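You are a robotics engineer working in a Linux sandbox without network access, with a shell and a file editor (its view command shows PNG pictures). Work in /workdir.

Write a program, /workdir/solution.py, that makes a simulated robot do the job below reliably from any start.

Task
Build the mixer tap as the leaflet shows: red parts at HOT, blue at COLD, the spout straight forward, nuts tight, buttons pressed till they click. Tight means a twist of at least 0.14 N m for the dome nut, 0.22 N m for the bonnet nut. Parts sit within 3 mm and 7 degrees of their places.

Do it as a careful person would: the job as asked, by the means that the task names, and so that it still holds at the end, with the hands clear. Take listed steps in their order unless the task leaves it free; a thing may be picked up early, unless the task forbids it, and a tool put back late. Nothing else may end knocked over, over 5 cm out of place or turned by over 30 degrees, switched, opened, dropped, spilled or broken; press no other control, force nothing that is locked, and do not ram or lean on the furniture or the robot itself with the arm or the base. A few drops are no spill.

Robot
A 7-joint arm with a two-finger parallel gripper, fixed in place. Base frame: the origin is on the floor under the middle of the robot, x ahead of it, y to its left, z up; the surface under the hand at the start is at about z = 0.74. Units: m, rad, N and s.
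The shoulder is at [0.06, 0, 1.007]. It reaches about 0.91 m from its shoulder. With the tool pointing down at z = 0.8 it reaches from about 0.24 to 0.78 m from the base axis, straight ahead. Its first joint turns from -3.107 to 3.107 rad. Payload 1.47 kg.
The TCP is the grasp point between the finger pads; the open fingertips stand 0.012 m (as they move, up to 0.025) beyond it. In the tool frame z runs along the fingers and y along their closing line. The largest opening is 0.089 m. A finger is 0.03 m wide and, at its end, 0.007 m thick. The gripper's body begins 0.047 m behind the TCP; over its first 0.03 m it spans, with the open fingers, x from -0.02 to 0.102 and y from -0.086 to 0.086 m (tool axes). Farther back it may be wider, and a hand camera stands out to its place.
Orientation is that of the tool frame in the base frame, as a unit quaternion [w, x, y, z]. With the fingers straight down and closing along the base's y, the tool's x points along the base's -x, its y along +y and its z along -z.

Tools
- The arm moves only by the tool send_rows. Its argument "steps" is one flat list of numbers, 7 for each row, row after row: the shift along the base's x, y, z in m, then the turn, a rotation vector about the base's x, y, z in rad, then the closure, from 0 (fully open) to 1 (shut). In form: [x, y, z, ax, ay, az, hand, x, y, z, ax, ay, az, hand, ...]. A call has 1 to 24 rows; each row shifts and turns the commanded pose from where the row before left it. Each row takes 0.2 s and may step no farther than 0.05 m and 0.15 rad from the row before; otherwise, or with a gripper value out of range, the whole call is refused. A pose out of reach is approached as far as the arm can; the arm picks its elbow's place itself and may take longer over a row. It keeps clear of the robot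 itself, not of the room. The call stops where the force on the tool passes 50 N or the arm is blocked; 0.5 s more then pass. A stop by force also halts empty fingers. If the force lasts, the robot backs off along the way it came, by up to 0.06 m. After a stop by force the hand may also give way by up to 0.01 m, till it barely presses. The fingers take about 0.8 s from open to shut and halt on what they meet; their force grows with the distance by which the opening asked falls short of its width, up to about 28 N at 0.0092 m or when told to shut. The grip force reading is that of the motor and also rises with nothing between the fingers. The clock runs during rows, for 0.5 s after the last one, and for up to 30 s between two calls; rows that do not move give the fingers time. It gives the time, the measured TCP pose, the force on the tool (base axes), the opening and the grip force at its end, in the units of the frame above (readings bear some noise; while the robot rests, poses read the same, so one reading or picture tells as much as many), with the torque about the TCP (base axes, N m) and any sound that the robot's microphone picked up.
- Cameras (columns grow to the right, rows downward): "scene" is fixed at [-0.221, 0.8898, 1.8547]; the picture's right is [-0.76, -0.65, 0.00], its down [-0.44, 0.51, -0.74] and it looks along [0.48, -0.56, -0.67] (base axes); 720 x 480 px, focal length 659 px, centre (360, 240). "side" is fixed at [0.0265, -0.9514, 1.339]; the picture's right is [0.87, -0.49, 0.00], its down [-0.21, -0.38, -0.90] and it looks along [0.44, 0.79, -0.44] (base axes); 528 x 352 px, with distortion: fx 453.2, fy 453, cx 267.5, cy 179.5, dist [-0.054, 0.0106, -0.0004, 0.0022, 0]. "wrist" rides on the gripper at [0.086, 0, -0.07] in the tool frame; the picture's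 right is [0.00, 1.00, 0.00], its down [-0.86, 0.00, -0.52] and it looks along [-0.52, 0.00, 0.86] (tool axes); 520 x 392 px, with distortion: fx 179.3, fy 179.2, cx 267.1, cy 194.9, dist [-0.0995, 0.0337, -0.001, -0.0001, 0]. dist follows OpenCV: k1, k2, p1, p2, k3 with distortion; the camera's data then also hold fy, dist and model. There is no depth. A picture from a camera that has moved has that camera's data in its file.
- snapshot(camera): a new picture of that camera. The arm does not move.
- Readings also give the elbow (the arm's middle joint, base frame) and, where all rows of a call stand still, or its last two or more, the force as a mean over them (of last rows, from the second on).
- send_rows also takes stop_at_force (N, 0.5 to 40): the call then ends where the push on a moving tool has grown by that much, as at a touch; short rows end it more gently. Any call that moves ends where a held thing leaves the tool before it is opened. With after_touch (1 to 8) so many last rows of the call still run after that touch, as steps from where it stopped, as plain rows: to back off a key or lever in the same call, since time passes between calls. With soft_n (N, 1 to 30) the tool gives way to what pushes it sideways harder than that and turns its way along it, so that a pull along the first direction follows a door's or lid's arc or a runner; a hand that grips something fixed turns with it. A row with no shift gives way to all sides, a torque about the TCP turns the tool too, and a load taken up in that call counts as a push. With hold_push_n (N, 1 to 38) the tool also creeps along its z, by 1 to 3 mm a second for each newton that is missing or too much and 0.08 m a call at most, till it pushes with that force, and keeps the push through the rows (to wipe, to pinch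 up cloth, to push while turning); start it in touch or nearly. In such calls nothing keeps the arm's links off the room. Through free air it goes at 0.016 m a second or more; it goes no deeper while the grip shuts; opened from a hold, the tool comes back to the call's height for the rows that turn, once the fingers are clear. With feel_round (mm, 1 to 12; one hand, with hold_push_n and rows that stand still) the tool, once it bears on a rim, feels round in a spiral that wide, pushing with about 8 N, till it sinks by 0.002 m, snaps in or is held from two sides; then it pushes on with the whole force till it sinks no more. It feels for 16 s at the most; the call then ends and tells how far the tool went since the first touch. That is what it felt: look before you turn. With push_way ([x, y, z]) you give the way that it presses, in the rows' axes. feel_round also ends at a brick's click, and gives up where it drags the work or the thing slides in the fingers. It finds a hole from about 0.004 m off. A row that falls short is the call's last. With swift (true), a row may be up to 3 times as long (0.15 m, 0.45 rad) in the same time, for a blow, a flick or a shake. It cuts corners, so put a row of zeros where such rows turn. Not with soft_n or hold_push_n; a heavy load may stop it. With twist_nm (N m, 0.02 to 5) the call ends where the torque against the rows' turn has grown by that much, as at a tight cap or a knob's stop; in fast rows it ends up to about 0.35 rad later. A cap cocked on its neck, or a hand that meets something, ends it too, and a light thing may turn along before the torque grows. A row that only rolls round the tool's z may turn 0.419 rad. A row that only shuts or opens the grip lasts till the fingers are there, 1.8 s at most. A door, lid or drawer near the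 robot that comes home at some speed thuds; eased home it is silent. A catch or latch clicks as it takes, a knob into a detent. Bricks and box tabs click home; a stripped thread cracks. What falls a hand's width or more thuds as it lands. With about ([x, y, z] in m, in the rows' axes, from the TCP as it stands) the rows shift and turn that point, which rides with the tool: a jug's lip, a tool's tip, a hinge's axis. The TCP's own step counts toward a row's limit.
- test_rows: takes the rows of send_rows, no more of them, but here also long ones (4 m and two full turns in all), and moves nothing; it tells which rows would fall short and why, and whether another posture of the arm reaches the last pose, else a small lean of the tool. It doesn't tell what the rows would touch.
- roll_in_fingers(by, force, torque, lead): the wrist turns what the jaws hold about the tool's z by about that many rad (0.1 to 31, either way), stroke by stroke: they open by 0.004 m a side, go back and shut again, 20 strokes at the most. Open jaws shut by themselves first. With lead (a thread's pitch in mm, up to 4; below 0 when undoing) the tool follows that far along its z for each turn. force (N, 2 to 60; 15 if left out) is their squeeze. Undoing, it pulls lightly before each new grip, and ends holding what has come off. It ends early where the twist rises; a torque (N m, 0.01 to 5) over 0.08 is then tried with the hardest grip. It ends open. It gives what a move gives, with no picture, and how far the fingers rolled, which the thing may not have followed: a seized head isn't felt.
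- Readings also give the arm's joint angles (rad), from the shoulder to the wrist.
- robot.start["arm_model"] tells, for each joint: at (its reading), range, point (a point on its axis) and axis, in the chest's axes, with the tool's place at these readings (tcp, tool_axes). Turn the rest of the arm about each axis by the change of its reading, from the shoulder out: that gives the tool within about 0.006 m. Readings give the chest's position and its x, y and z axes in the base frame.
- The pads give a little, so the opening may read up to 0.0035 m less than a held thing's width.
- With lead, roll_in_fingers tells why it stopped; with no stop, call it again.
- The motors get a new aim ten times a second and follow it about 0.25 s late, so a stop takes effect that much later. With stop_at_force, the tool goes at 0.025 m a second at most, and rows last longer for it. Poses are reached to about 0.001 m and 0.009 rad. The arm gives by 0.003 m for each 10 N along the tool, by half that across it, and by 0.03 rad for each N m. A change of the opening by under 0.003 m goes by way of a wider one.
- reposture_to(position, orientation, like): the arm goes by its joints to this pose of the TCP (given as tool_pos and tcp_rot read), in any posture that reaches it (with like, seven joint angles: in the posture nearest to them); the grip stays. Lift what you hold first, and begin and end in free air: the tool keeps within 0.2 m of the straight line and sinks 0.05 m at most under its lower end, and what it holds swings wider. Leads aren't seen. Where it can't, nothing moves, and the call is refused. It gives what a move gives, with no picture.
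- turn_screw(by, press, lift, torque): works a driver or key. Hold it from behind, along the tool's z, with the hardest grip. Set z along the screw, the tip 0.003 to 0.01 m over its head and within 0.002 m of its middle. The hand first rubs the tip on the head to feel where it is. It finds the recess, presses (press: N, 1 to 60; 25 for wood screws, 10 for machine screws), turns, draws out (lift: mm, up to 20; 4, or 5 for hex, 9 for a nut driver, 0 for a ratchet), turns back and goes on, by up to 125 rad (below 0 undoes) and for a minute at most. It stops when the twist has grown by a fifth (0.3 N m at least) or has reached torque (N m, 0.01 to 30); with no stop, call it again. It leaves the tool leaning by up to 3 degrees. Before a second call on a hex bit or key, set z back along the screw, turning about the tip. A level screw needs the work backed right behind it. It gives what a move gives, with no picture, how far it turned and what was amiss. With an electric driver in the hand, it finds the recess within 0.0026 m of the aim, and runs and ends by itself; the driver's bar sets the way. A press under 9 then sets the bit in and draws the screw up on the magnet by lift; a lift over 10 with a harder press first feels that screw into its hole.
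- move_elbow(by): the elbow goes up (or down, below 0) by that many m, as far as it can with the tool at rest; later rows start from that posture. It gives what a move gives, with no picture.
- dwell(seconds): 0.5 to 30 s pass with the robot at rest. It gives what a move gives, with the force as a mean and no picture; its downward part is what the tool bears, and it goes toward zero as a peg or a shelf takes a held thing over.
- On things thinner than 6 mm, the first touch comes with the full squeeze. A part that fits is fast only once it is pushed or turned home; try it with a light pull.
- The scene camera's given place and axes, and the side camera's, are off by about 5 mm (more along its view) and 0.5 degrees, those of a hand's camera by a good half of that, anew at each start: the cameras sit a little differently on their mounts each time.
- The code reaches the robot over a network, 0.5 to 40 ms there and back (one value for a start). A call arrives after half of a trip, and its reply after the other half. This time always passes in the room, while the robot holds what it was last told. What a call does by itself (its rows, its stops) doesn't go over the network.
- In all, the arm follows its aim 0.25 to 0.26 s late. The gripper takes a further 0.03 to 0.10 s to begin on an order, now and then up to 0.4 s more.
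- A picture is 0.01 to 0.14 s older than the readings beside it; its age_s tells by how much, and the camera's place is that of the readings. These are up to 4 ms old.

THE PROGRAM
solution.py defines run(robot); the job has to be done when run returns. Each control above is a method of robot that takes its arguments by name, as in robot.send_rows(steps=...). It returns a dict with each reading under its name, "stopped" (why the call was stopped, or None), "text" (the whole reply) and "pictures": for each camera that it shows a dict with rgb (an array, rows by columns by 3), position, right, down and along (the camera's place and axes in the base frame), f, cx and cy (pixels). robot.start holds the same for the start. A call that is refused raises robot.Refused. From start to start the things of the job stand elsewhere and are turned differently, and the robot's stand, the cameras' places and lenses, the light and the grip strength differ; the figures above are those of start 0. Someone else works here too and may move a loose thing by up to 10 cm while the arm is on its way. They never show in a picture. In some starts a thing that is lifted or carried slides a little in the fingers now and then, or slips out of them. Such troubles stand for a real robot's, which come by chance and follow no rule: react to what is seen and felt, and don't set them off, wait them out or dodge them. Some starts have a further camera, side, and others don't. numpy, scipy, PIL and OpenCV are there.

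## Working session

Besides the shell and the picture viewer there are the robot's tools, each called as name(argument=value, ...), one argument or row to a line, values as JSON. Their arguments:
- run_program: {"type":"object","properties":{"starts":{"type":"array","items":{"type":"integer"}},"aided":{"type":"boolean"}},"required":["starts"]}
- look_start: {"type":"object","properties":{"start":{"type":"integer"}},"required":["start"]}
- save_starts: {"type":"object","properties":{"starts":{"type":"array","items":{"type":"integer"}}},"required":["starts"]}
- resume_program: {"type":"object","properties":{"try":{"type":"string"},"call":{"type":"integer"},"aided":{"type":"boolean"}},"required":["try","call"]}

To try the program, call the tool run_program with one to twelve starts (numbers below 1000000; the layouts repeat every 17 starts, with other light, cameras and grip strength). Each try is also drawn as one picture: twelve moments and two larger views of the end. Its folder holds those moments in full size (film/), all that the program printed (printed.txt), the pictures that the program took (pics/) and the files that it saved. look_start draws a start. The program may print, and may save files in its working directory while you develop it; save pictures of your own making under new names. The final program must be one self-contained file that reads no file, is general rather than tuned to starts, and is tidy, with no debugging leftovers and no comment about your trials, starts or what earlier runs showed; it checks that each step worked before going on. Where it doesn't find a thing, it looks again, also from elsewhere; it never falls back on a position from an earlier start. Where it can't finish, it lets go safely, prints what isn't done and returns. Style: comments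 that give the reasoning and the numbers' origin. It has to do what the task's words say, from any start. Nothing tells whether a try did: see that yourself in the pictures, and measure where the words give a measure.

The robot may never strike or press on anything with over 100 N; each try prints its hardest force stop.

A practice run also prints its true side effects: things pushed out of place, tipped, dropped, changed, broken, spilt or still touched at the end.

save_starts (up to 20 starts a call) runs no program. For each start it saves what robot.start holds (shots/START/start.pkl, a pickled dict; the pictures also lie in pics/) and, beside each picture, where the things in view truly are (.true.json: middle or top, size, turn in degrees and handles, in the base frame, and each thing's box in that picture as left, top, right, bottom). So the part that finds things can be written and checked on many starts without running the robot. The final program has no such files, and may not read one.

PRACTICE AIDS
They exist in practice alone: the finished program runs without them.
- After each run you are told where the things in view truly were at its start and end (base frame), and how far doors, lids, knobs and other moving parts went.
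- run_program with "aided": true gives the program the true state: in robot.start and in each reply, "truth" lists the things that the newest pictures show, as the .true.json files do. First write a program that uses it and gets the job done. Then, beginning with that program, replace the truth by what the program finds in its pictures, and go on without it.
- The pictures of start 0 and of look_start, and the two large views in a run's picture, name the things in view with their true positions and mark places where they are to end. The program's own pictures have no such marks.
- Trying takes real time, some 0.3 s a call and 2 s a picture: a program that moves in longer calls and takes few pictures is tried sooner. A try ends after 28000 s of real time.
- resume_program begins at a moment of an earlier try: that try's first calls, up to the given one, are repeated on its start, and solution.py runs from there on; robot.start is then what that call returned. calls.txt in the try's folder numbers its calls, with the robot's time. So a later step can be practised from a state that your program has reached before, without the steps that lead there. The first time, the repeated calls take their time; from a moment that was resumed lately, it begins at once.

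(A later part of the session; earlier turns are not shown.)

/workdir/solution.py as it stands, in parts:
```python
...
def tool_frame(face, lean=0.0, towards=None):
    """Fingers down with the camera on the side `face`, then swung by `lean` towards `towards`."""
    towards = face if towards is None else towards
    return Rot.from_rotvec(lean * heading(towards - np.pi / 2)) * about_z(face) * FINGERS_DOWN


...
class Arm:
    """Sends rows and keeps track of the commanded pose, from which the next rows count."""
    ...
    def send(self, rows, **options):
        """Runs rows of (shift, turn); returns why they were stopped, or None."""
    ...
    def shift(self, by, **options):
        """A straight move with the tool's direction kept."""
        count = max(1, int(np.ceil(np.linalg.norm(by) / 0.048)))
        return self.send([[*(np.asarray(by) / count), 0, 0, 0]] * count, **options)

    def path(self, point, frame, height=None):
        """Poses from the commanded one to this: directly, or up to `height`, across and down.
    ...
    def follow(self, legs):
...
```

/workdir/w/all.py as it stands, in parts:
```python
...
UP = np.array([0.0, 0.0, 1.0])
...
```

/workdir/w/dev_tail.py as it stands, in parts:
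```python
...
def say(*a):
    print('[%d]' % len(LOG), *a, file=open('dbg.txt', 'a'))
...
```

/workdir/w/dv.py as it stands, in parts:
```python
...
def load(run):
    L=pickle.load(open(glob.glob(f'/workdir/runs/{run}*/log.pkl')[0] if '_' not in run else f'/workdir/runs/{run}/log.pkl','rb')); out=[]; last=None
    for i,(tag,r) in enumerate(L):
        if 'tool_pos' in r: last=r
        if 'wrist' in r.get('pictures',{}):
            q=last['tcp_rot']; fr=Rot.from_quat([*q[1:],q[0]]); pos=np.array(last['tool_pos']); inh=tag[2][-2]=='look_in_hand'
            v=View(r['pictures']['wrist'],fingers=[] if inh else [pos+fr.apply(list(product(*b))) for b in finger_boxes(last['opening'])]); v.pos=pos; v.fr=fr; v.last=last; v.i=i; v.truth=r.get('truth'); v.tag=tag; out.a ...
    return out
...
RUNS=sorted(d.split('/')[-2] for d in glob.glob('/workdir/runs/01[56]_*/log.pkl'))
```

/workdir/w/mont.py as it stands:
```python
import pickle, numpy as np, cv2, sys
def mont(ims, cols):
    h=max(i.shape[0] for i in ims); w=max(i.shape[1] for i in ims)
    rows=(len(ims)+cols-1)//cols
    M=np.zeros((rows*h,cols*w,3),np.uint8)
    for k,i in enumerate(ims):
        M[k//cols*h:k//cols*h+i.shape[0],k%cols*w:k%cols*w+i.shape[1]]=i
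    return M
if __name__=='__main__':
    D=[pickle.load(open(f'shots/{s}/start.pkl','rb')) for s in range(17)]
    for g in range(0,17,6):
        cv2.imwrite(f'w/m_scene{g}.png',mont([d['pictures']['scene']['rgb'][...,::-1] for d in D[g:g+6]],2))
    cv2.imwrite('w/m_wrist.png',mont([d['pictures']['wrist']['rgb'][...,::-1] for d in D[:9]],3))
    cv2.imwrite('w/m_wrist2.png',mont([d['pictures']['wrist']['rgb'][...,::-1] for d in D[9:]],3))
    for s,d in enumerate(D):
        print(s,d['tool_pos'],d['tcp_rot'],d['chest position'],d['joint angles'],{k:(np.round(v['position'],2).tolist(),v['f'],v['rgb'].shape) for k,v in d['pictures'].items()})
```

```bash
cd /workdir/w; cat > m1.py <<'E'
from dv import *
L=pickle.load(open('/workdir/runs/016_start25/log.pkl','rb'))
for i in (274,275,287,288):
    tag,r=L[i]; print(i,tag,r.get('tool_pos'),r.get('time'),r.get('tcp_rot'),list(r.keys()))
    if 'wrist' in r.get('pictures',{}): print(r['pictures']['wrist']['position'],r['pictures']['wrist'].get('age_s'),[t for t in r['truth'] if 'handle' in t['name']])
H,I=pickle.load(open('/tmp/sets.pkl','rb'))
print([(d['i'],d['pos']) for d in I if d['run']=='016_start25' and d['kind']=='handle'])
E
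python3 m1.py; grep -n "def load" -A9 dv.py
```

```text
274 ('send_rows', {}, ['travel', 'follow', 'send']) [0.5461, 0.1029, 0.9268] 399.9 [-0.001, 1.0, 0.005, -0.001] ['stopped', 'text', 'time', 'tool_pos', 'tcp_rot', 'ft_force', 'moment', 'opening', 'grasp_force', 'joint angles', 'elbow', "joints allow a turn about the tool's z of", 'chest position', 'chest axes', 'truth', 'pictures']
275 ('snapshot', {'camera': 'wrist'}, ['lower_onto', 'look_in_hand', 'look']) None None None ['stopped', 'text', 'taken', 'truth', 'pictures']
[0.6324 0.1034 0.9961] 0.12 [{'name': 'three-wing handle', 'centre': [0.554, 0.111, 0.906], 'size': [0.043, 0.049, 0.02], 'yaw': 31.0, 'tilt': 0, 'foot_top_z': [0.896, 0.916]}, {'name': 'three-wing handle', 'centre': [0.541, -0.243, 0.75], 'size': [0.043, 0.049, 0.02], 'yaw': -162.0, 'tilt': 0, 'foot_top_z': [0.74, 0.76]}]
287 ('send_rows', {}, ['travel', 'follow', 'send']) [0.5459, -0.0449, 0.9185] 416.3 [0.002, 0.863, 0.505, 0.0] ['stopped', 'text', 'time', 'tool_pos', 'tcp_rot', 'ft_force', 'moment', 'opening', 'grasp_force', 'joint angles', 'elbow', "joints allow a turn about the tool's z of", 'chest position', 'chest axes', 'truth', 'pictures']
288 ('snapshot', {'camera': 'wrist'}, ['lower_onto', 'look_in_hand', 'look']) None None None ['stopped', 'text', 'taken', 'truth', 'pictures']
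[0.5877 0.0305 0.9879] 0.125 [{'name': 'three-wing handle', 'centre': [0.554, 0.109, 0.864], 'size': [0.043, 0.049, 0.02], 'yaw': 31.0, 'tilt': 0, 'foot_top_z': [0.854, 0.874]}, {'name': 'three-wing handle', 'centre': [0.551, -0.052, 0.904], 'size': [0.043, 0.049, 0.02], 'yaw': -90.0, 'tilt': 0, 'foot_top_z': [0.894, 0.914]}]
[(275, array([0.5461, 0.1029, 0.9268])), (288, array([ 0.5459, -0.0449,  0.9185]))]
10:def load(run):
11-    L=pickle.load(open(glob.glob(f'/workdir/runs/{run}*/log.pkl')[0] if '_' not in run else f'/workdir/runs/{run}/log.pkl','rb')); out=[]; last=None
12-    for i,(tag,r) in enumerate(L):
13-        if 'tool_pos' in r: last=r
14-        if 'wrist' in r.get('pictures',{}):
15-            q=last['tcp_rot']; fr=Rot.from_quat([*q[1:],q[0]]); pos=np.array(last['tool_pos']); inh=tag[2][-2]=='look_in_hand'
16-            v=View(r['pictures']['wrist'],fingers=[] if inh else [pos+fr.apply(list(product(*b))) for b in finger_boxes(last['opening'])]); v.pos=pos; v.fr=fr; v.last=last; v.i=i; v.truth=r.get('truth'); v.tag=tag; out.append(v)
17-    return out
18-def crop(v,P,half,scale,pts=None,col=(255,0,255)):
19-    u,w=v.project(P); M=np.array([[scale,0,(half-u)*scale],[0,scale,(half-w)*scale]])
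--
25:def loadm(run):
26-    import os
27-    f=f'/tmp/cache_{run}.pkl'; V=load(run)
28-    if os.path.exists(f): mid,yaw,mount=pickle.load(open(f,'rb'))
29-    else:
30-        tap,mount,_=fit_tap(V[:4],max((spot_board(v) for v in V[1:4]),key=lambda s:s[0])[1]); mid,yaw=tap.middle,tap.yaw
31-        pickle.dump((mid,yaw,mount),open(f,'wb'))
32-    for v in V: v.remount(mount)
33-    return V,Tap(mid,yaw)
34-def maskview(v):
```

```bash
cd /workdir/w; cat > m1.py <<'E'
from dv import *
L=pickle.load(open('/workdir/runs/016_start25/log.pkl','rb'))
for i in list(range(268,290)):
    tag,r=L[i]; print(i,tag,r.get('tool_pos'),r.get('time'),r.get('opening'),r.get('ft_force'),r['stopped'])
E
python3 m1.py; sed -n 269,275p ../runs/016_start25/calls.txt | cut -c1-400
```

```text
268 ('snapshot', {'camera': 'wrist'}, ['fit', 'tell', 'look']) None None None None None
269 ('send_rows', {}, ['travel', 'follow', 'send']) [0.4366, -0.1671, 0.8593] 392.4 0.0573 [-0.6, 0.6, -0.4] None
270 ('snapshot', {'camera': 'wrist'}, ['take', 'look_closely', 'look']) None None None None None
271 ('send_rows', {}, ['take', 'follow', 'send']) [0.4364, -0.1652, 0.7938] 393.3 0.0573 [0.3, -0.4, 0.2] None
272 ('send_rows', {'stop_at_force': 6}, ['take', 'shift', 'send']) [0.4324, -0.1668, 0.7705] 394.8 0.0573 [-0.2, -0.5, -0.1] None
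273 ('send_rows', {}, ['take', 'grip', 'send']) [0.4324, -0.1668, 0.7706] 396.6 0.0428 [0.4, 0.9, -0.4] None
274 ('send_rows', {}, ['travel', 'follow', 'send']) [0.5461, 0.1029, 0.9268] 399.9 0.0428 [0.1, 0.4, -0.7] None
275 ('snapshot', {'camera': 'wrist'}, ['lower_onto', 'look_in_hand', 'look']) None None None None None
276 ('send_rows', {}, ['lower_onto', 'shift', 'send']) [0.5462, 0.1026, 0.9198] 400.6 0.0428 [1.0, -0.1, 0.0] None
277 ('send_rows', {}, ['lower_onto', 'shift', 'send']) [0.5471, 0.1015, 0.9196] 401.3 0.0428 [0.7, -0.3, 0.0] None
278 ('send_rows', {'stop_at_force': 9}, ['lower_onto', 'shift', 'send']) [0.5469, 0.1002, 0.8845] 403.8 0.0428 [-0.5, -1.3, 0.6] stopped in row 1: the force on the tool changed by as much as was asked; the commanded pose now lies on the row's line, as far along as the tool got
279 ('send_rows', {}, ['let_go', 'grip', 'send']) [0.546, 0.1014, 0.8839] 404.7 0.0569 [0.4, 0.1, -0.2] None
280 ('send_rows', {}, ['fit', 'shift', 'send']) [0.5472, 0.1036, 0.953] 405.6 0.0569 [0.1, 0.7, -0.8] None
281 ('snapshot', {'camera': 'wrist'}, ['fit', 'tell', 'look']) None None None None None
282 ('send_rows', {}, ['travel', 'follow', 'send']) [0.5476, -0.2376, 0.8552] 408.5 0.0569 [-0.3, 0.5, 0.5] None
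283 ('snapshot', {'camera': 'wrist'}, ['take', 'look_closely', 'look']) None None None None None
284 ('send_rows', {}, ['take', 'follow', 'send']) [0.5463, -0.2385, 0.7906] 409.4 0.0569 [-0.2, -0.6, 0.3] None
285 ('send_rows', {'stop_at_force': 6}, ['take', 'shift', 'send']) [0.5454, -0.2394, 0.7644] 410.9 0.0569 [0.5, -0.1, 0.0] None
286 ('send_rows', {}, ['take', 'grip', 'send']) [0.5454, -0.2394, 0.7646] 412.5 0.0433 [0.0, -1.1, -0.4] None
287 ('send_rows', {}, ['travel', 'follow', 'send']) [0.5459, -0.0449, 0.9185] 416.3 0.0433 [0.2, 0.5, 1.1] None
288 ('snapshot', {'camera': 'wrist'}, ['lower_onto', 'look_in_hand', 'look']) None None None None None
289 ('send_rows', {}, ['lower_onto', 'shift', 'send']) [0.5458, -0.0451, 0.9104] 417.0 0.0433 [-0.6, -0.2, 0.3] None
269 390.8 s snapshot
270 392.4 s send_rows
271 392.4 s snapshot
272 393.3 s send_rows
273 394.8 s send_rows
274 396.6 s send_rows
275 399.9 s send_rows
```

```bash
cd /workdir/w; cat > m1.py <<'E'
from dv import *
for run in RUNS:
    L=pickle.load(open(f'/workdir/runs/{run}/log.pkl','rb')); E=[];G=[]
    for i,(tag,r) in enumerate(L):
        if tag[2]==['take','shift','send'] and 'stop_at_force' in tag[1] and not r['stopped']:
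            q=r['tcp_rot']; fr=Rot.from_quat([*q[1:],q[0]])
            if fr.apply(UP)[2]<-.99: E.append(np.subtract(r['tool_pos'],L[i-1][1]['tool_pos'])[:2]*1e3)
    E=np.array(E); print(run,len(E),'sd',E.std(0).round(1),np.linalg.norm(E,axis=1).round(1))
L=pickle.load(open('/workdir/runs/016_start25/log.pkl','rb'))
for i in (269,271,272,274): print(L[i][1]['text'],'\n')
E
python3 m1.py
```

```text
015_start0 16 sd [0.8 0.7] [1.3 1.  0.2 0.7 1.  1.5 1.5 1.3 1.3 0.8 1.  0.8 0.4 1.6 0.7 0.4]
015_start13 17 sd [1.2 1.2] [0.9 1.6 1.6 0.4 2.1 2.6 0.8 0.9 0.3 0.9 1.9 2.2 3.1 2.1 1.3 1.8 0.6]
015_start2 14 sd [0.9 0.7] [1.1 0.7 1.2 0.7 0.8 0.3 1.8 0.6 0.9 2.  0.9 2.1 1.3 0. ]
016_start18 14 sd [1.1 1.1] [2.9 1.6 0.8 1.5 2.1 0.7 0.5 2.  2.8 1.1 0.7 1.6 1.7 0.9]
numpy/_core/_methods.py:222: RuntimeWarning: Degrees of freedom <= 0 for slice
  ret = _var(a, axis=axis, dtype=dtype, out=out, ddof=ddof,
numpy/_core/_methods.py:180: RuntimeWarning: invalid value encountered in divide
  arrmean = um.true_divide(arrmean, div, out=arrmean,
numpy/_core/_methods.py:214: RuntimeWarning: invalid value encountered in scalar divide
  ret = ret.dtype.type(ret / rcount)
Traceback (most recent call last):
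  File "/workdir/w/m1.py", line 8, in <module>
    E=np.array(E); print(run,len(E),'sd',E.std(0).round(1),np.linalg.norm(E,axis=1).round(1))
                                                           ~~~~~~~~~~~~~~^^^^^^^^^^
numpy.exceptions.AxisError: axis 1 is out of bounds for array of dimension 1
```

```bash
cd /workdir/w; sed -i 's/    E=np.array(E); print/    E=np.array(E).reshape(-1,2); print/' m1.py; python3 m1.py 2>/dev/null
```

```text
015_start0 16 sd [0.8 0.7] [1.3 1.  0.2 0.7 1.  1.5 1.5 1.3 1.3 0.8 1.  0.8 0.4 1.6 0.7 0.4]
015_start13 17 sd [1.2 1.2] [0.9 1.6 1.6 0.4 2.1 2.6 0.8 0.9 0.3 0.9 1.9 2.2 3.1 2.1 1.3 1.8 0.6]
015_start2 14 sd [0.9 0.7] [1.1 0.7 1.2 0.7 0.8 0.3 1.8 0.6 0.9 2.  0.9 2.1 1.3 0. ]
016_start18 14 sd [1.1 1.1] [2.9 1.6 0.8 1.5 2.1 0.7 0.5 2.  2.8 1.1 0.7 1.6 1.7 0.9]
016_start20 0 sd [nan nan] []
016_start21 16 sd [0.7 0.9] [1.5 2.  0.9 0.6 0.9 2.3 1.1 0.9 0.8 0.7 1.5 0.6 0.7 0.6 0.9 1.2]
016_start22 4 sd [0.5 1. ] [1.8 1.  0.7 0.5]
016_start23 10 sd [0.6 0.7] [0.2 0.8 0.8 1.2 0.9 1.3 1.4 1.1 1.2 1.4]
016_start24 0 sd [nan nan] []
016_start25 14 sd [1.5 1.1] [1.5 1.2 1.8 1.6 1.4 2.3 1.  1.8 1.1 2.2 4.3 1.3 1.1 1.4]
016_start26 16 sd [0.8 0.6] [1.1 1.8 0.6 0.4 0.9 1.  0.8 0.4 0.8 1.4 1.3 1.4 0.6 0.4 1.  1.2]
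016_start27 16 sd [0.6 0.7] [0.9 1.6 0.4 1.2 1.2 0.9 0.9 0.4 0.6 0.5 0.7 1.9 0.3 0.8 0.9 0.4]
016_start28 12 sd [1.1 1.1] [1.1 1.1 0.9 1.4 2.7 1.6 0.7 2.7 0.4 2.4 1.5 1.8]
016_start29 16 sd [0.7 0.4] [1.1 0.2 1.5 0.9 0.5 0.4 0.7 0.7 0.8 1.  0.9 0.6 0.6 0.5 0.9 0.2]
016_start32 5 sd [0.5 0.5] [0.7 0.3 0.7 1.1 0.6]
time: 392.4
tool_pos: [0.4366, -0.1671, 0.8593]
tcp_rot: [-0.002, 0.993, -0.117, 0.0]
ft_force: [-0.6, 0.6, -0.4]
moment: [0.02, 0.0, 0.0]
opening: 0.0573
grasp_force: 0.0
joint angles: [-0.136, -0.03, -0.283, 2.41, -0.007, 0.759, -0.18]
elbow: [0.1025, -0.0209, 1.3009]
joints allow a turn about the tool's z of: [3.142, -2.793]
chest position: [0.0001, 0.0001, 1.0069]
chest axes: [[1.0, 0.0, 0.0], [0.0, 1.0, 0.0], [0.0, 0.0, 1.0]] 

time: 393.3
tool_pos: [0.4364, -0.1652, 0.7938]
tcp_rot: [-0.001, 0.993, -0.118, -0.001]
ft_force: [0.3, -0.4, 0.2]
moment: [0.0, 0.01, -0.04]
opening: 0.0573
grasp_force: 0.1
joint angles: [-0.138, 0.133, -0.271, 2.457, 0.07, 0.56, -0.229]
elbow: [0.1451, -0.0239, 1.2928]
joints allow a turn about the tool's z of: [3.316, -2.793]
chest position: [0.0001, 0.0001, 1.0069]
chest axes: [[1.0, 0.0, 0.0], [0.0, 1.0, 0.0], [0.0, 0.0, 1.0]] 

time: 394.8
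tool_pos: [0.4324, -0.1668, 0.7705]
tcp_rot: [-0.002, 0.993, -0.118, -0.001]
ft_force: [-0.2, -0.5, -0.1]
moment: [0.04, -0.02, 0.01]
opening: 0.0573
grasp_force: 0.1
joint angles: [-0.15, 0.192, -0.258, 2.475, 0.11, 0.487, -0.265]
elbow: [0.1643, -0.027, 1.2831]
joints allow a turn about the tool's z of: [4.014, -2.967]
chest position: [0.0001, 0.0001, 1.0069]
chest axes: [[1.0, 0.0, 0.0], [0.0, 1.0, 0.0], [0.0, 0.0, 1.0]] 

time: 399.9
tool_pos: [0.5461, 0.1029, 0.9268]
tcp_rot: [-0.001, 1.0, 0.005, -0.001]
ft_force: [0.1, 0.4, -0.7]
moment: [0.04, 0.03, -0.02]
opening: 0.0428
grasp_force: 27.4
joint angles: [0.169, 0.131, 0.038, 2.004, -0.003, 1.009, 0.201]
elbow: [0.1437, 0.0159, 1.2918]
joints allow a turn about the tool's z of: [2.793, -3.316]
chest position: [0.0001, 0.0001, 1.0069]
chest axes: [[1.0, 0.0, 0.0], [0.0, 1.0, 0.0], [0.0, 0.0, 1.0]] 
```

```bash
cd /workdir/w; cat > ex1.py <<'E'

def run(robot):
    arm=Arm(robot); out=[]
    arm.follow(arm.path(np.array([.5,0,1.0]),tool_frame(0)))
    def rec(tag): out.append((tag,arm.position-arm.aim,(arm.frame*arm.aim_frame.inv()).as_rotvec(),arm.reading['time']))
    rec('0')
    for tag,d,n,opt,still in [('zero',0,1,{},0),('0.3',.0003,1,{},0),('3',.003,1,{},0),('30',.03,1,{},0),('30sf',.03,1,{'stop_at_force':6},0),('30x6',.03,6,{},0),('30still',.03,1,{},3)]:
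        for i in range(14):
            arm.send([[0,0,d*(-1)**i/n,0,0,0]]*n+[[0]*6]*still,**opt); rec(tag)
    for i in range(14):
        arm.shift(arm.aim*0+np.array([.5,0,1.0])-arm.position); out.append(('servo',arm.position-[.5,0,1.0],np.zeros(3),arm.reading['time']))
    pickle.dump(out,open('noise.pkl','wb'))
    def st(t): say(t,arm.reading['joint angles'],arm.reading['elbow'],arm.position,arm.reading['time'],arm.reading['stopped'])
    for k in range(3):
        for p,f in (((.33,-.15,.95),2.0),((.33,.1,.95),-2.2),((.3,.3,.9),.8),((.55,0,.92),-1.5)):
            try: arm.follow(arm.path(np.array(p),tool_frame(f,.2*(k==1))))
            except Trouble as e: say(e)
            st('mv')
        arm.reading=robot.move_elbow(by=.3); st('elbow'); say(arm.reading['text'][-200:])
        arm.shift(.01*UP); st('after'); say(arm.position-arm.aim)
E
cat src/*.py ex1.py dev_tail.py > ../solution.py; python3 -m py_compile ../solution.py
```

```text
(no output)
```

run_program(
  starts=[25,13,20],
  aided=true,
)

```text
start 25: the program ran to its end; ended at 190 s after 136 calls; force stops 0; side effects: none; picture: runs/017_start25/film.png
truly, at the start (base frame, m): bearing ring middle [0.434, -0.073, 0.745], turned 158.0 degrees; swing spout middle [0.428, -0.332, 0.763], turned 163.0 degrees; valve cartridge middle [0.297, 0.406, 0.777], turned 159.0 degrees; bell cover middle [0.383, 0.145, 0.755], turned -158.0 degrees; three-wing handle middle [0.441, -0.162, 0.75], turned 16.0 degrees; valve cartridge middle [0.639, 0.033, 0.777], turned 172.0 degrees; bell cover middle [0.66, -0.196, 0.755], turned 35.0 degrees; three-wing handle middle [0.541, -0.243, 0.75], turned -162.0 degrees; dome nut middle [0.368, -0.017, 0.75], turned 133.0 degrees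; bonnet nut middle [0.459, 0.071, 0.753], turned -2.0 degrees; index button middle [0.536, 0.358, 0.746], turned -56.0 degrees; bonnet nut middle [0.514, -0.158, 0.753], turned -117.0 degrees; index button middle [0.654, 0.477, 0.746], turned 110.0 degrees; cartridge block middle [0.595, 0.34, 0.751], turned -90.0 degrees
truly, at the end (base frame, m): bearing ring middle [0.434, -0.073, 0.745], turned 158.0 degrees; swing spout middle [0.428, -0.332, 0.763], turned 163.0 degrees; valve cartridge middle [0.297, 0.406, 0.777], turned 159.0 degrees; bell cover middle [0.383, 0.145, 0.755], turned -158.0 degrees; three-wing handle middle [0.441, -0.162, 0.75], turned 16.0 degrees; valve cartridge middle [0.639, 0.033, 0.777], turned 172.0 degrees; bell cover middle [0.66, -0.196, 0.755], turned 35.0 degrees; three-wing handle middle [0.541, -0.243, 0.75], turned -162.0 degrees; dome nut middle [0.368, -0.017, 0.75], turned 133.0 degrees; bonnet nut middle [0.459, 0.071, 0.753], turned -2.0 degrees; index button middle [0.536, 0.358, 0.746], turned -56.0 degrees; bonnet nut middle [0.514, -0.158, 0.753], turned -117.0 degrees; index button middle [0.654, 0.477, 0.746], turned 110.0 degrees; tap leaflet middle [0.811, 0.089, 0.873], turned -86.0 degrees; cartridge block middle [0.595, 0.34, 0.751], turned -90.0 degrees

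start 13: the program ran to its end; ended at 192 s after 136 calls; force stops 0; side effects: none; picture: runs/017_start13/film.png
truly, at the start (base frame, m): bearing ring middle [0.452, 0.181, 0.745], turned 132.0 degrees; swing spout middle [0.624, -0.419, 0.763], turned 74.0 degrees; valve cartridge middle [0.649, 0.081, 0.777], turned -44.0 degrees; bell cover middle [0.427, 0.029, 0.755], turned 163.0 degrees; three-wing handle middle [0.475, -0.375, 0.75], turned -172.0 degrees; valve cartridge middle [0.633, 0.198, 0.777], turned 75.0 degrees; bell cover middle [0.636, -0.108, 0.755], turned 103.0 degrees; three-wing handle middle [0.575, -0.283, 0.75], turned 171.0 degrees; dome nut middle [0.412, -0.109, 0.75], turned 174.0 degrees; bonnet nut middle [0.447, 0.098, 0.753], turned 77.0 degrees; index button middle [0.4, 0.276, 0.746], turned 162.0 degrees; bonnet nut middle [0.477, -0.246, 0.753], turned -176.0 degrees; index button middle [0.533, 0.353, 0.746], turned 96.0 degrees
truly, at the end (base frame, m): bearing ring middle [0.452, 0.181, 0.745], turned 132.0 degrees; swing spout middle [0.624, -0.419, 0.763], turned 74.0 degrees; valve cartridge middle [0.649, 0.081, 0.777], turned -44.0 degrees; bell cover middle [0.427, 0.029, 0.755], turned 163.0 degrees; three-wing handle middle [0.475, -0.375, 0.75], turned -172.0 degrees; valve cartridge middle [0.633, 0.198, 0.777], turned 75.0 degrees; bell cover middle [0.636, -0.108, 0.755], turned 103.0 degrees; three-wing handle middle [0.575, -0.283, 0.75], turned 171.0 degrees; dome nut middle [0.412, -0.109, 0.75], turned 174.0 degrees; bonnet nut middle [0.447, 0.098, 0.753], turned 77.0 degrees; index button middle [0.4, 0.276, 0.746], turned 162.0 degrees; bonnet nut middle [0.477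, -0.246, 0.753], turned -176.0 degrees; index button middle [0.533, 0.353, 0.746], turned 96.0 degrees; tap leaflet middle [0.798, -0.042, 0.873], turned -95.0 degrees; cartridge block middle [0.595, 0.29, 0.751], turned -90.0 degrees

start 20: the program ran to its end; ended at 189 s after 136 calls; force stops 0; side effects: none; picture: runs/017_start20/film.png
truly, at the start (base frame, m): bearing ring middle [0.37, -0.19, 0.745], turned 114.0 degrees; swing spout middle [0.517, -0.325, 0.763], turned 64.0 degrees; valve cartridge middle [0.805, 0.368, 0.777], turned -59.0 degrees; bell cover middle [0.496, 0.289, 0.755], turned 178.0 degrees; three-wing handle middle [0.431, -0.029, 0.75], turned -100.0 degrees; valve cartridge middle [0.354, 0.256, 0.777], turned 94.0 degrees; bell cover middle [0.679, -0.225, 0.755], turned -53.0 degrees; three-wing handle middle [0.66, -0.037, 0.75], turned 110.0 degrees; dome nut middle [0.315, 0.082, 0.75], turned 31.0 degrees; bonnet nut middle [0.415, 0.313, 0.753], turned -105.0 degrees; index button middle [0.472, 0.364, 0.746], turned -162.0 degrees; bonnet nut middle [0.489, -0.122, 0.753], turned -125.0 degrees; index button middle [0.489, 0.46, 0.746], turned -133.0 degrees
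truly, at the end (base frame, m): bearing ring middle [0.37, -0.19, 0.745], turned 114.0 degrees; swing spout middle [0.517, -0.325, 0.763], turned 64.0 degrees; valve cartridge middle [0.805, 0.368, 0.777], turned -59.0 degrees; bell cover middle [0.496, 0.289, 0.755], turned 178.0 degrees; three-wing handle middle [0.431, -0.029, 0.75], turned -100.0 degrees; valve cartridge middle [0.354, 0.256, 0.777], turned 94.0 degrees; bell cover middle [0.679, -0.225, 0.755], turned -53.0 degrees; three-wing handle middle [0.66, -0.037, 0.75], turned 110.0 degrees; dome nut middle [0.315, 0.082, 0.75], turned 31.0 degrees; bonnet nut middle [0.415, 0.313, 0.753], turned -105.0 degrees; index button middle [0.472, 0.364, 0.746], turned -162.0 degrees; bonnet nut middle [0.489, -0.122, 0.753], turned -125.0 degrees; index button middle [0.489, 0.46, 0.746], turned -133.0 degrees; tap leaflet middle [0.819, 0.105, 0.873], turned -87.0 degrees; cartridge block middle [0.595, 0.39, 0.751], turned -90.0 degrees
```

```bash
cd /workdir/w && wc -l src/*.py && cat src/a_base.py && ls ../runs | tail -8
```

```text
  217 src/a_base.py
  205 src/b_view.py
  338 src/c_parts.py
  265 src/d_see.py
  401 src/e_job.py
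 1426 total
"""Builds the mixer tap in the leaflet's order.

The hand's camera does all fine looking. It is first calibrated on the tap body, whose shape is
known. Then the table is surveyed, and each part is looked at again just before it is taken.
Lengths are in m, angles in rad, forces in N, all in the base frame unless a comment says otherwise.
"""
from dataclasses import dataclass
from functools import cached_property, lru_cache
from itertools import product

import cv2
import numpy as np
from scipy.optimize import least_squares, linear_sum_assignment
from scipy.spatial.transform import Rotation as Rot

TABLE = 0.74
UP = np.array([0.0, 0.0, 1.0])


class Trouble(Exception):
    """A step did not work out; the text says what was seen or felt."""


# ---------------------------------------------------------------------------------------------
# Geometry
# ---------------------------------------------------------------------------------------------

def wrap(angle):
    return (angle + np.pi) % (2 * np.pi) - np.pi


def heading(angle):
    """Level unit vector(s) at that angle from x."""
    return np.stack([np.cos(angle), np.sin(angle), np.zeros(np.shape(angle))], -1)


def about_z(angle):
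    return Rot.from_rotvec(angle * UP)


def at_height(point, z):
    return np.array([point[0], point[1], z])


def level_gap(a, b):
    return float(np.hypot(a[0] - b[0], a[1] - b[1]))


def circle(centre, radius, count):
    """Points on a level circle, and the outward direction at each."""
    outward = heading(np.arange(count) * 2 * np.pi / count)
    return np.asarray(centre) + radius * outward, outward


# ---------------------------------------------------------------------------------------------
# The arm
# ---------------------------------------------------------------------------------------------

SHOULDER = np.array([0.06, 0.0, 1.007])
ARM_LENGTH = 0.645   # shoulder to wrist centre; the arm model gives 0.649 when it is stretched
FULL_OPENING = 0.0885
FINGERS_DOWN = Rot.from_matrix(np.diag([1.0, -1.0, -1.0]))
# Joint 7 reads about azimuth minus face and ends at +-3.05; the rest is left for the elbow's swing.
ROLL_LIMIT = 2.7


def azimuth(point):
    return np.arctan2(point[1] - SHOULDER[1], point[0] - SHOULDER[0])


def tool_frame(face, lean=0.0, towards=None):
    """Fingers down with the camera on the side `face`, then swung by `lean` towards `towards`."""
    towards = face if towards is None else towards
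    return Rot.from_rotvec(lean * heading(towards - np.pi / 2)) * about_z(face) * FINGERS_DOWN


def face_of(frame):
    _, _, z, w = (frame * FINGERS_DOWN.inv()).as_quat()
    return wrap(2 * np.arctan2(z, w))


def tip_length(opening):
    """How far the fingertips stand beyond the TCP: they move on an arc (measured on the table)."""
    return np.interp(opening, [0, 0.018, 0.036, 0.0525, 0.0708, FULL_OPENING],
                     [0.0244, 0.0253, 0.0245, 0.0225, 0.0185, 0.0123])


def wrist_centre(point, frame):
    """By the arm model it is 0.247 behind the TCP and 0.076 aside, in the plane of the arm."""
    along = frame.apply(UP)
    outward = heading(azimuth(point - 0.247 * along))
    aside = outward - along * (outward @ along)
    return point - 0.247 * along - 0.076 * aside / np.linalg.norm(aside)


def stretch(point, frame):
    return np.linalg.norm(wrist_centre(point, frame) - SHOULDER)


def reachable(point, frame):
    """Not too far, not so near that the arm is in its own way, and within joint 7's range."""
    return (stretch(point, frame) <= ARM_LENGTH
            and (wrist_centre(point, frame) - SHOULDER) @ heading(azimuth(point)) > 0.13
            and abs(wrap(azimuth(point) - face_of(frame))) < ROLL_LIMIT)


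class Arm:
    """Sends rows and keeps track of the commanded pose, from which the next rows count."""

    def __init__(self, robot):
        self.robot = robot
        self.reading = robot.start
        self.aim, self.aim_frame = self.position, self.frame
        self.closure = 0.0
        self.sounds = []

    @property
    def position(self):
        return np.array(self.reading["tool_pos"], float)

    @property
    def frame(self):
        w, x, y, z = self.reading["tcp_rot"]
        return Rot.from_quat([x, y, z, w])

    @property
    def opening(self):
        return self.reading["opening"]

    @property
    def roll(self):
        """Azimuth minus face of the commanded pose, counted on as joint 7 does."""
        joint = self.reading["joint angles"][6]
        return joint + wrap(azimuth(self.aim) - face_of(self.aim_frame) - joint)

    def send(self, rows, **options):
        """Runs rows of (shift, turn); returns why they were stopped, or None."""
        rows = np.array(rows, float)
        for first in range(0, len(rows), 24):
            batch = rows[first:first + 24]
            steps = np.column_stack([batch, np.full(len(batch), self.closure)])
            self.reading = self.robot.send_rows(steps=steps.ravel().tolist(), **options)
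            text, stopped = self.reading["text"], self.reading["stopped"]
            self.sounds += [line for line in text.split("\n") if line.startswith("heard")]
            shift = batch[:, :3].sum(0)
            if "row's line" in text and shift.any():
                way = shift / np.linalg.norm(shift)
                self.aim = self.aim + way * (way @ (self.position - self.aim))
            elif stopped or "measured one" in text or "out of reach" in text:
                self.aim, self.aim_frame = self.position, self.frame
                return stopped or "out of reach"
            else:
                self.aim = self.aim + shift
                for row in batch:
                    self.aim_frame = Rot.from_rotvec(row[3:]) * self.aim_frame
            if stopped:
                return stopped
        return None

    def shift(self, by, **options):
        """A straight move with the tool's direction kept."""
        count = max(1, int(np.ceil(np.linalg.norm(by) / 0.048)))
        return self.send([[*(np.asarray(by) / count), 0, 0, 0]] * count, **options)

    def path(self, point, frame, height=None):
        """Poses from the commanded one to this: directly, or up to `height`, across and down.

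        They run round the robot, not past it, and roll the way that keeps joint 7 off its ends.
        """
        face, start = face_of(self.aim_frame), self.aim
        swing = azimuth(point) - azimuth(start)
        turn = swing - (wrap(azimuth(point) - face_of(frame)) - self.roll)
        tilt_now = about_z(-face) * self.aim_frame
        tilt = (about_z(-face - turn) * frame * tilt_now.inv()).as_rotvec()
        radii = level_gap(start, SHOULDER), level_gap(point, SHOULDER)
        levels = (start[2], point[2]) if height is None else (height, height)
        length = np.linalg.norm([radii[1] - radii[0], swing * max(radii), levels[1] - levels[0]])
        count = int(np.ceil(max(length / 0.047, np.hypot(turn, np.linalg.norm(tilt)) / 0.14, 1)))
        across = []
        for t in np.linspace(0, 1, count + 1):
            outward, radius = heading(azimuth(start) + t * swing), np.interp(t, (0, 1), radii)
            place = at_height(SHOULDER + radius * outward, np.interp(t, (0, 1), levels))
            turned = about_z(face + t * turn) * Rot.from_rotvec(t * tilt) * tilt_now
            while stretch(place, turned) > ARM_LENGTH:   # the higher it goes, the less far it reaches
                place = place - 0.003 * outward
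            across.append((place, turned))

        def leg(a, b, held):
            return [(p, held) for p in np.linspace(a, b, int(np.linalg.norm(b - a) / 0.045) + 2)]

        # A corner is in the list twice; the pause keeps the lagging arm from cutting it.
        up = leg(start, across[0][0], self.aim_frame) if height is not None else [(start, self.aim_frame)]
        down = leg(across[-1][0], point, frame) if height is not None else [(point, frame)]
        return up, across, down

    def follow(self, legs):
        poses = [pose for leg in legs for pose in leg]
        rows = []
        for (p, a), (q, b) in zip(poses, poses[1:]):
            count = int(np.linalg.norm(q - p) / 0.0495) + 1
            rows += [np.concatenate([q - p, (b * a.inv()).as_rotvec()]) / count] * count
        moving = np.abs(rows).max(1) > 1e-6
        stopped = self.send([row for i, row in enumerate(rows)
                             if moving[i] or (i and moving[i - 1] and moving[i:].any())] or rows[:1])
        if stopped:
            raise Trouble(f"a free move was stopped: {stopped}")

    def set_opening(self, opening):
        """Takes effect with the next rows."""
        self.closure = float(np.clip(1 - opening / FULL_OPENING, 0, 1))

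    def grip(self, opening):
        """Moves only the fingers; 0 shuts them with their full force."""
        self.set_opening(opening)
        self.send(np.zeros((1, 6)))


016_start26
016_start27
016_start28
016_start29
016_start32
017_start13
017_start20
017_start25
```

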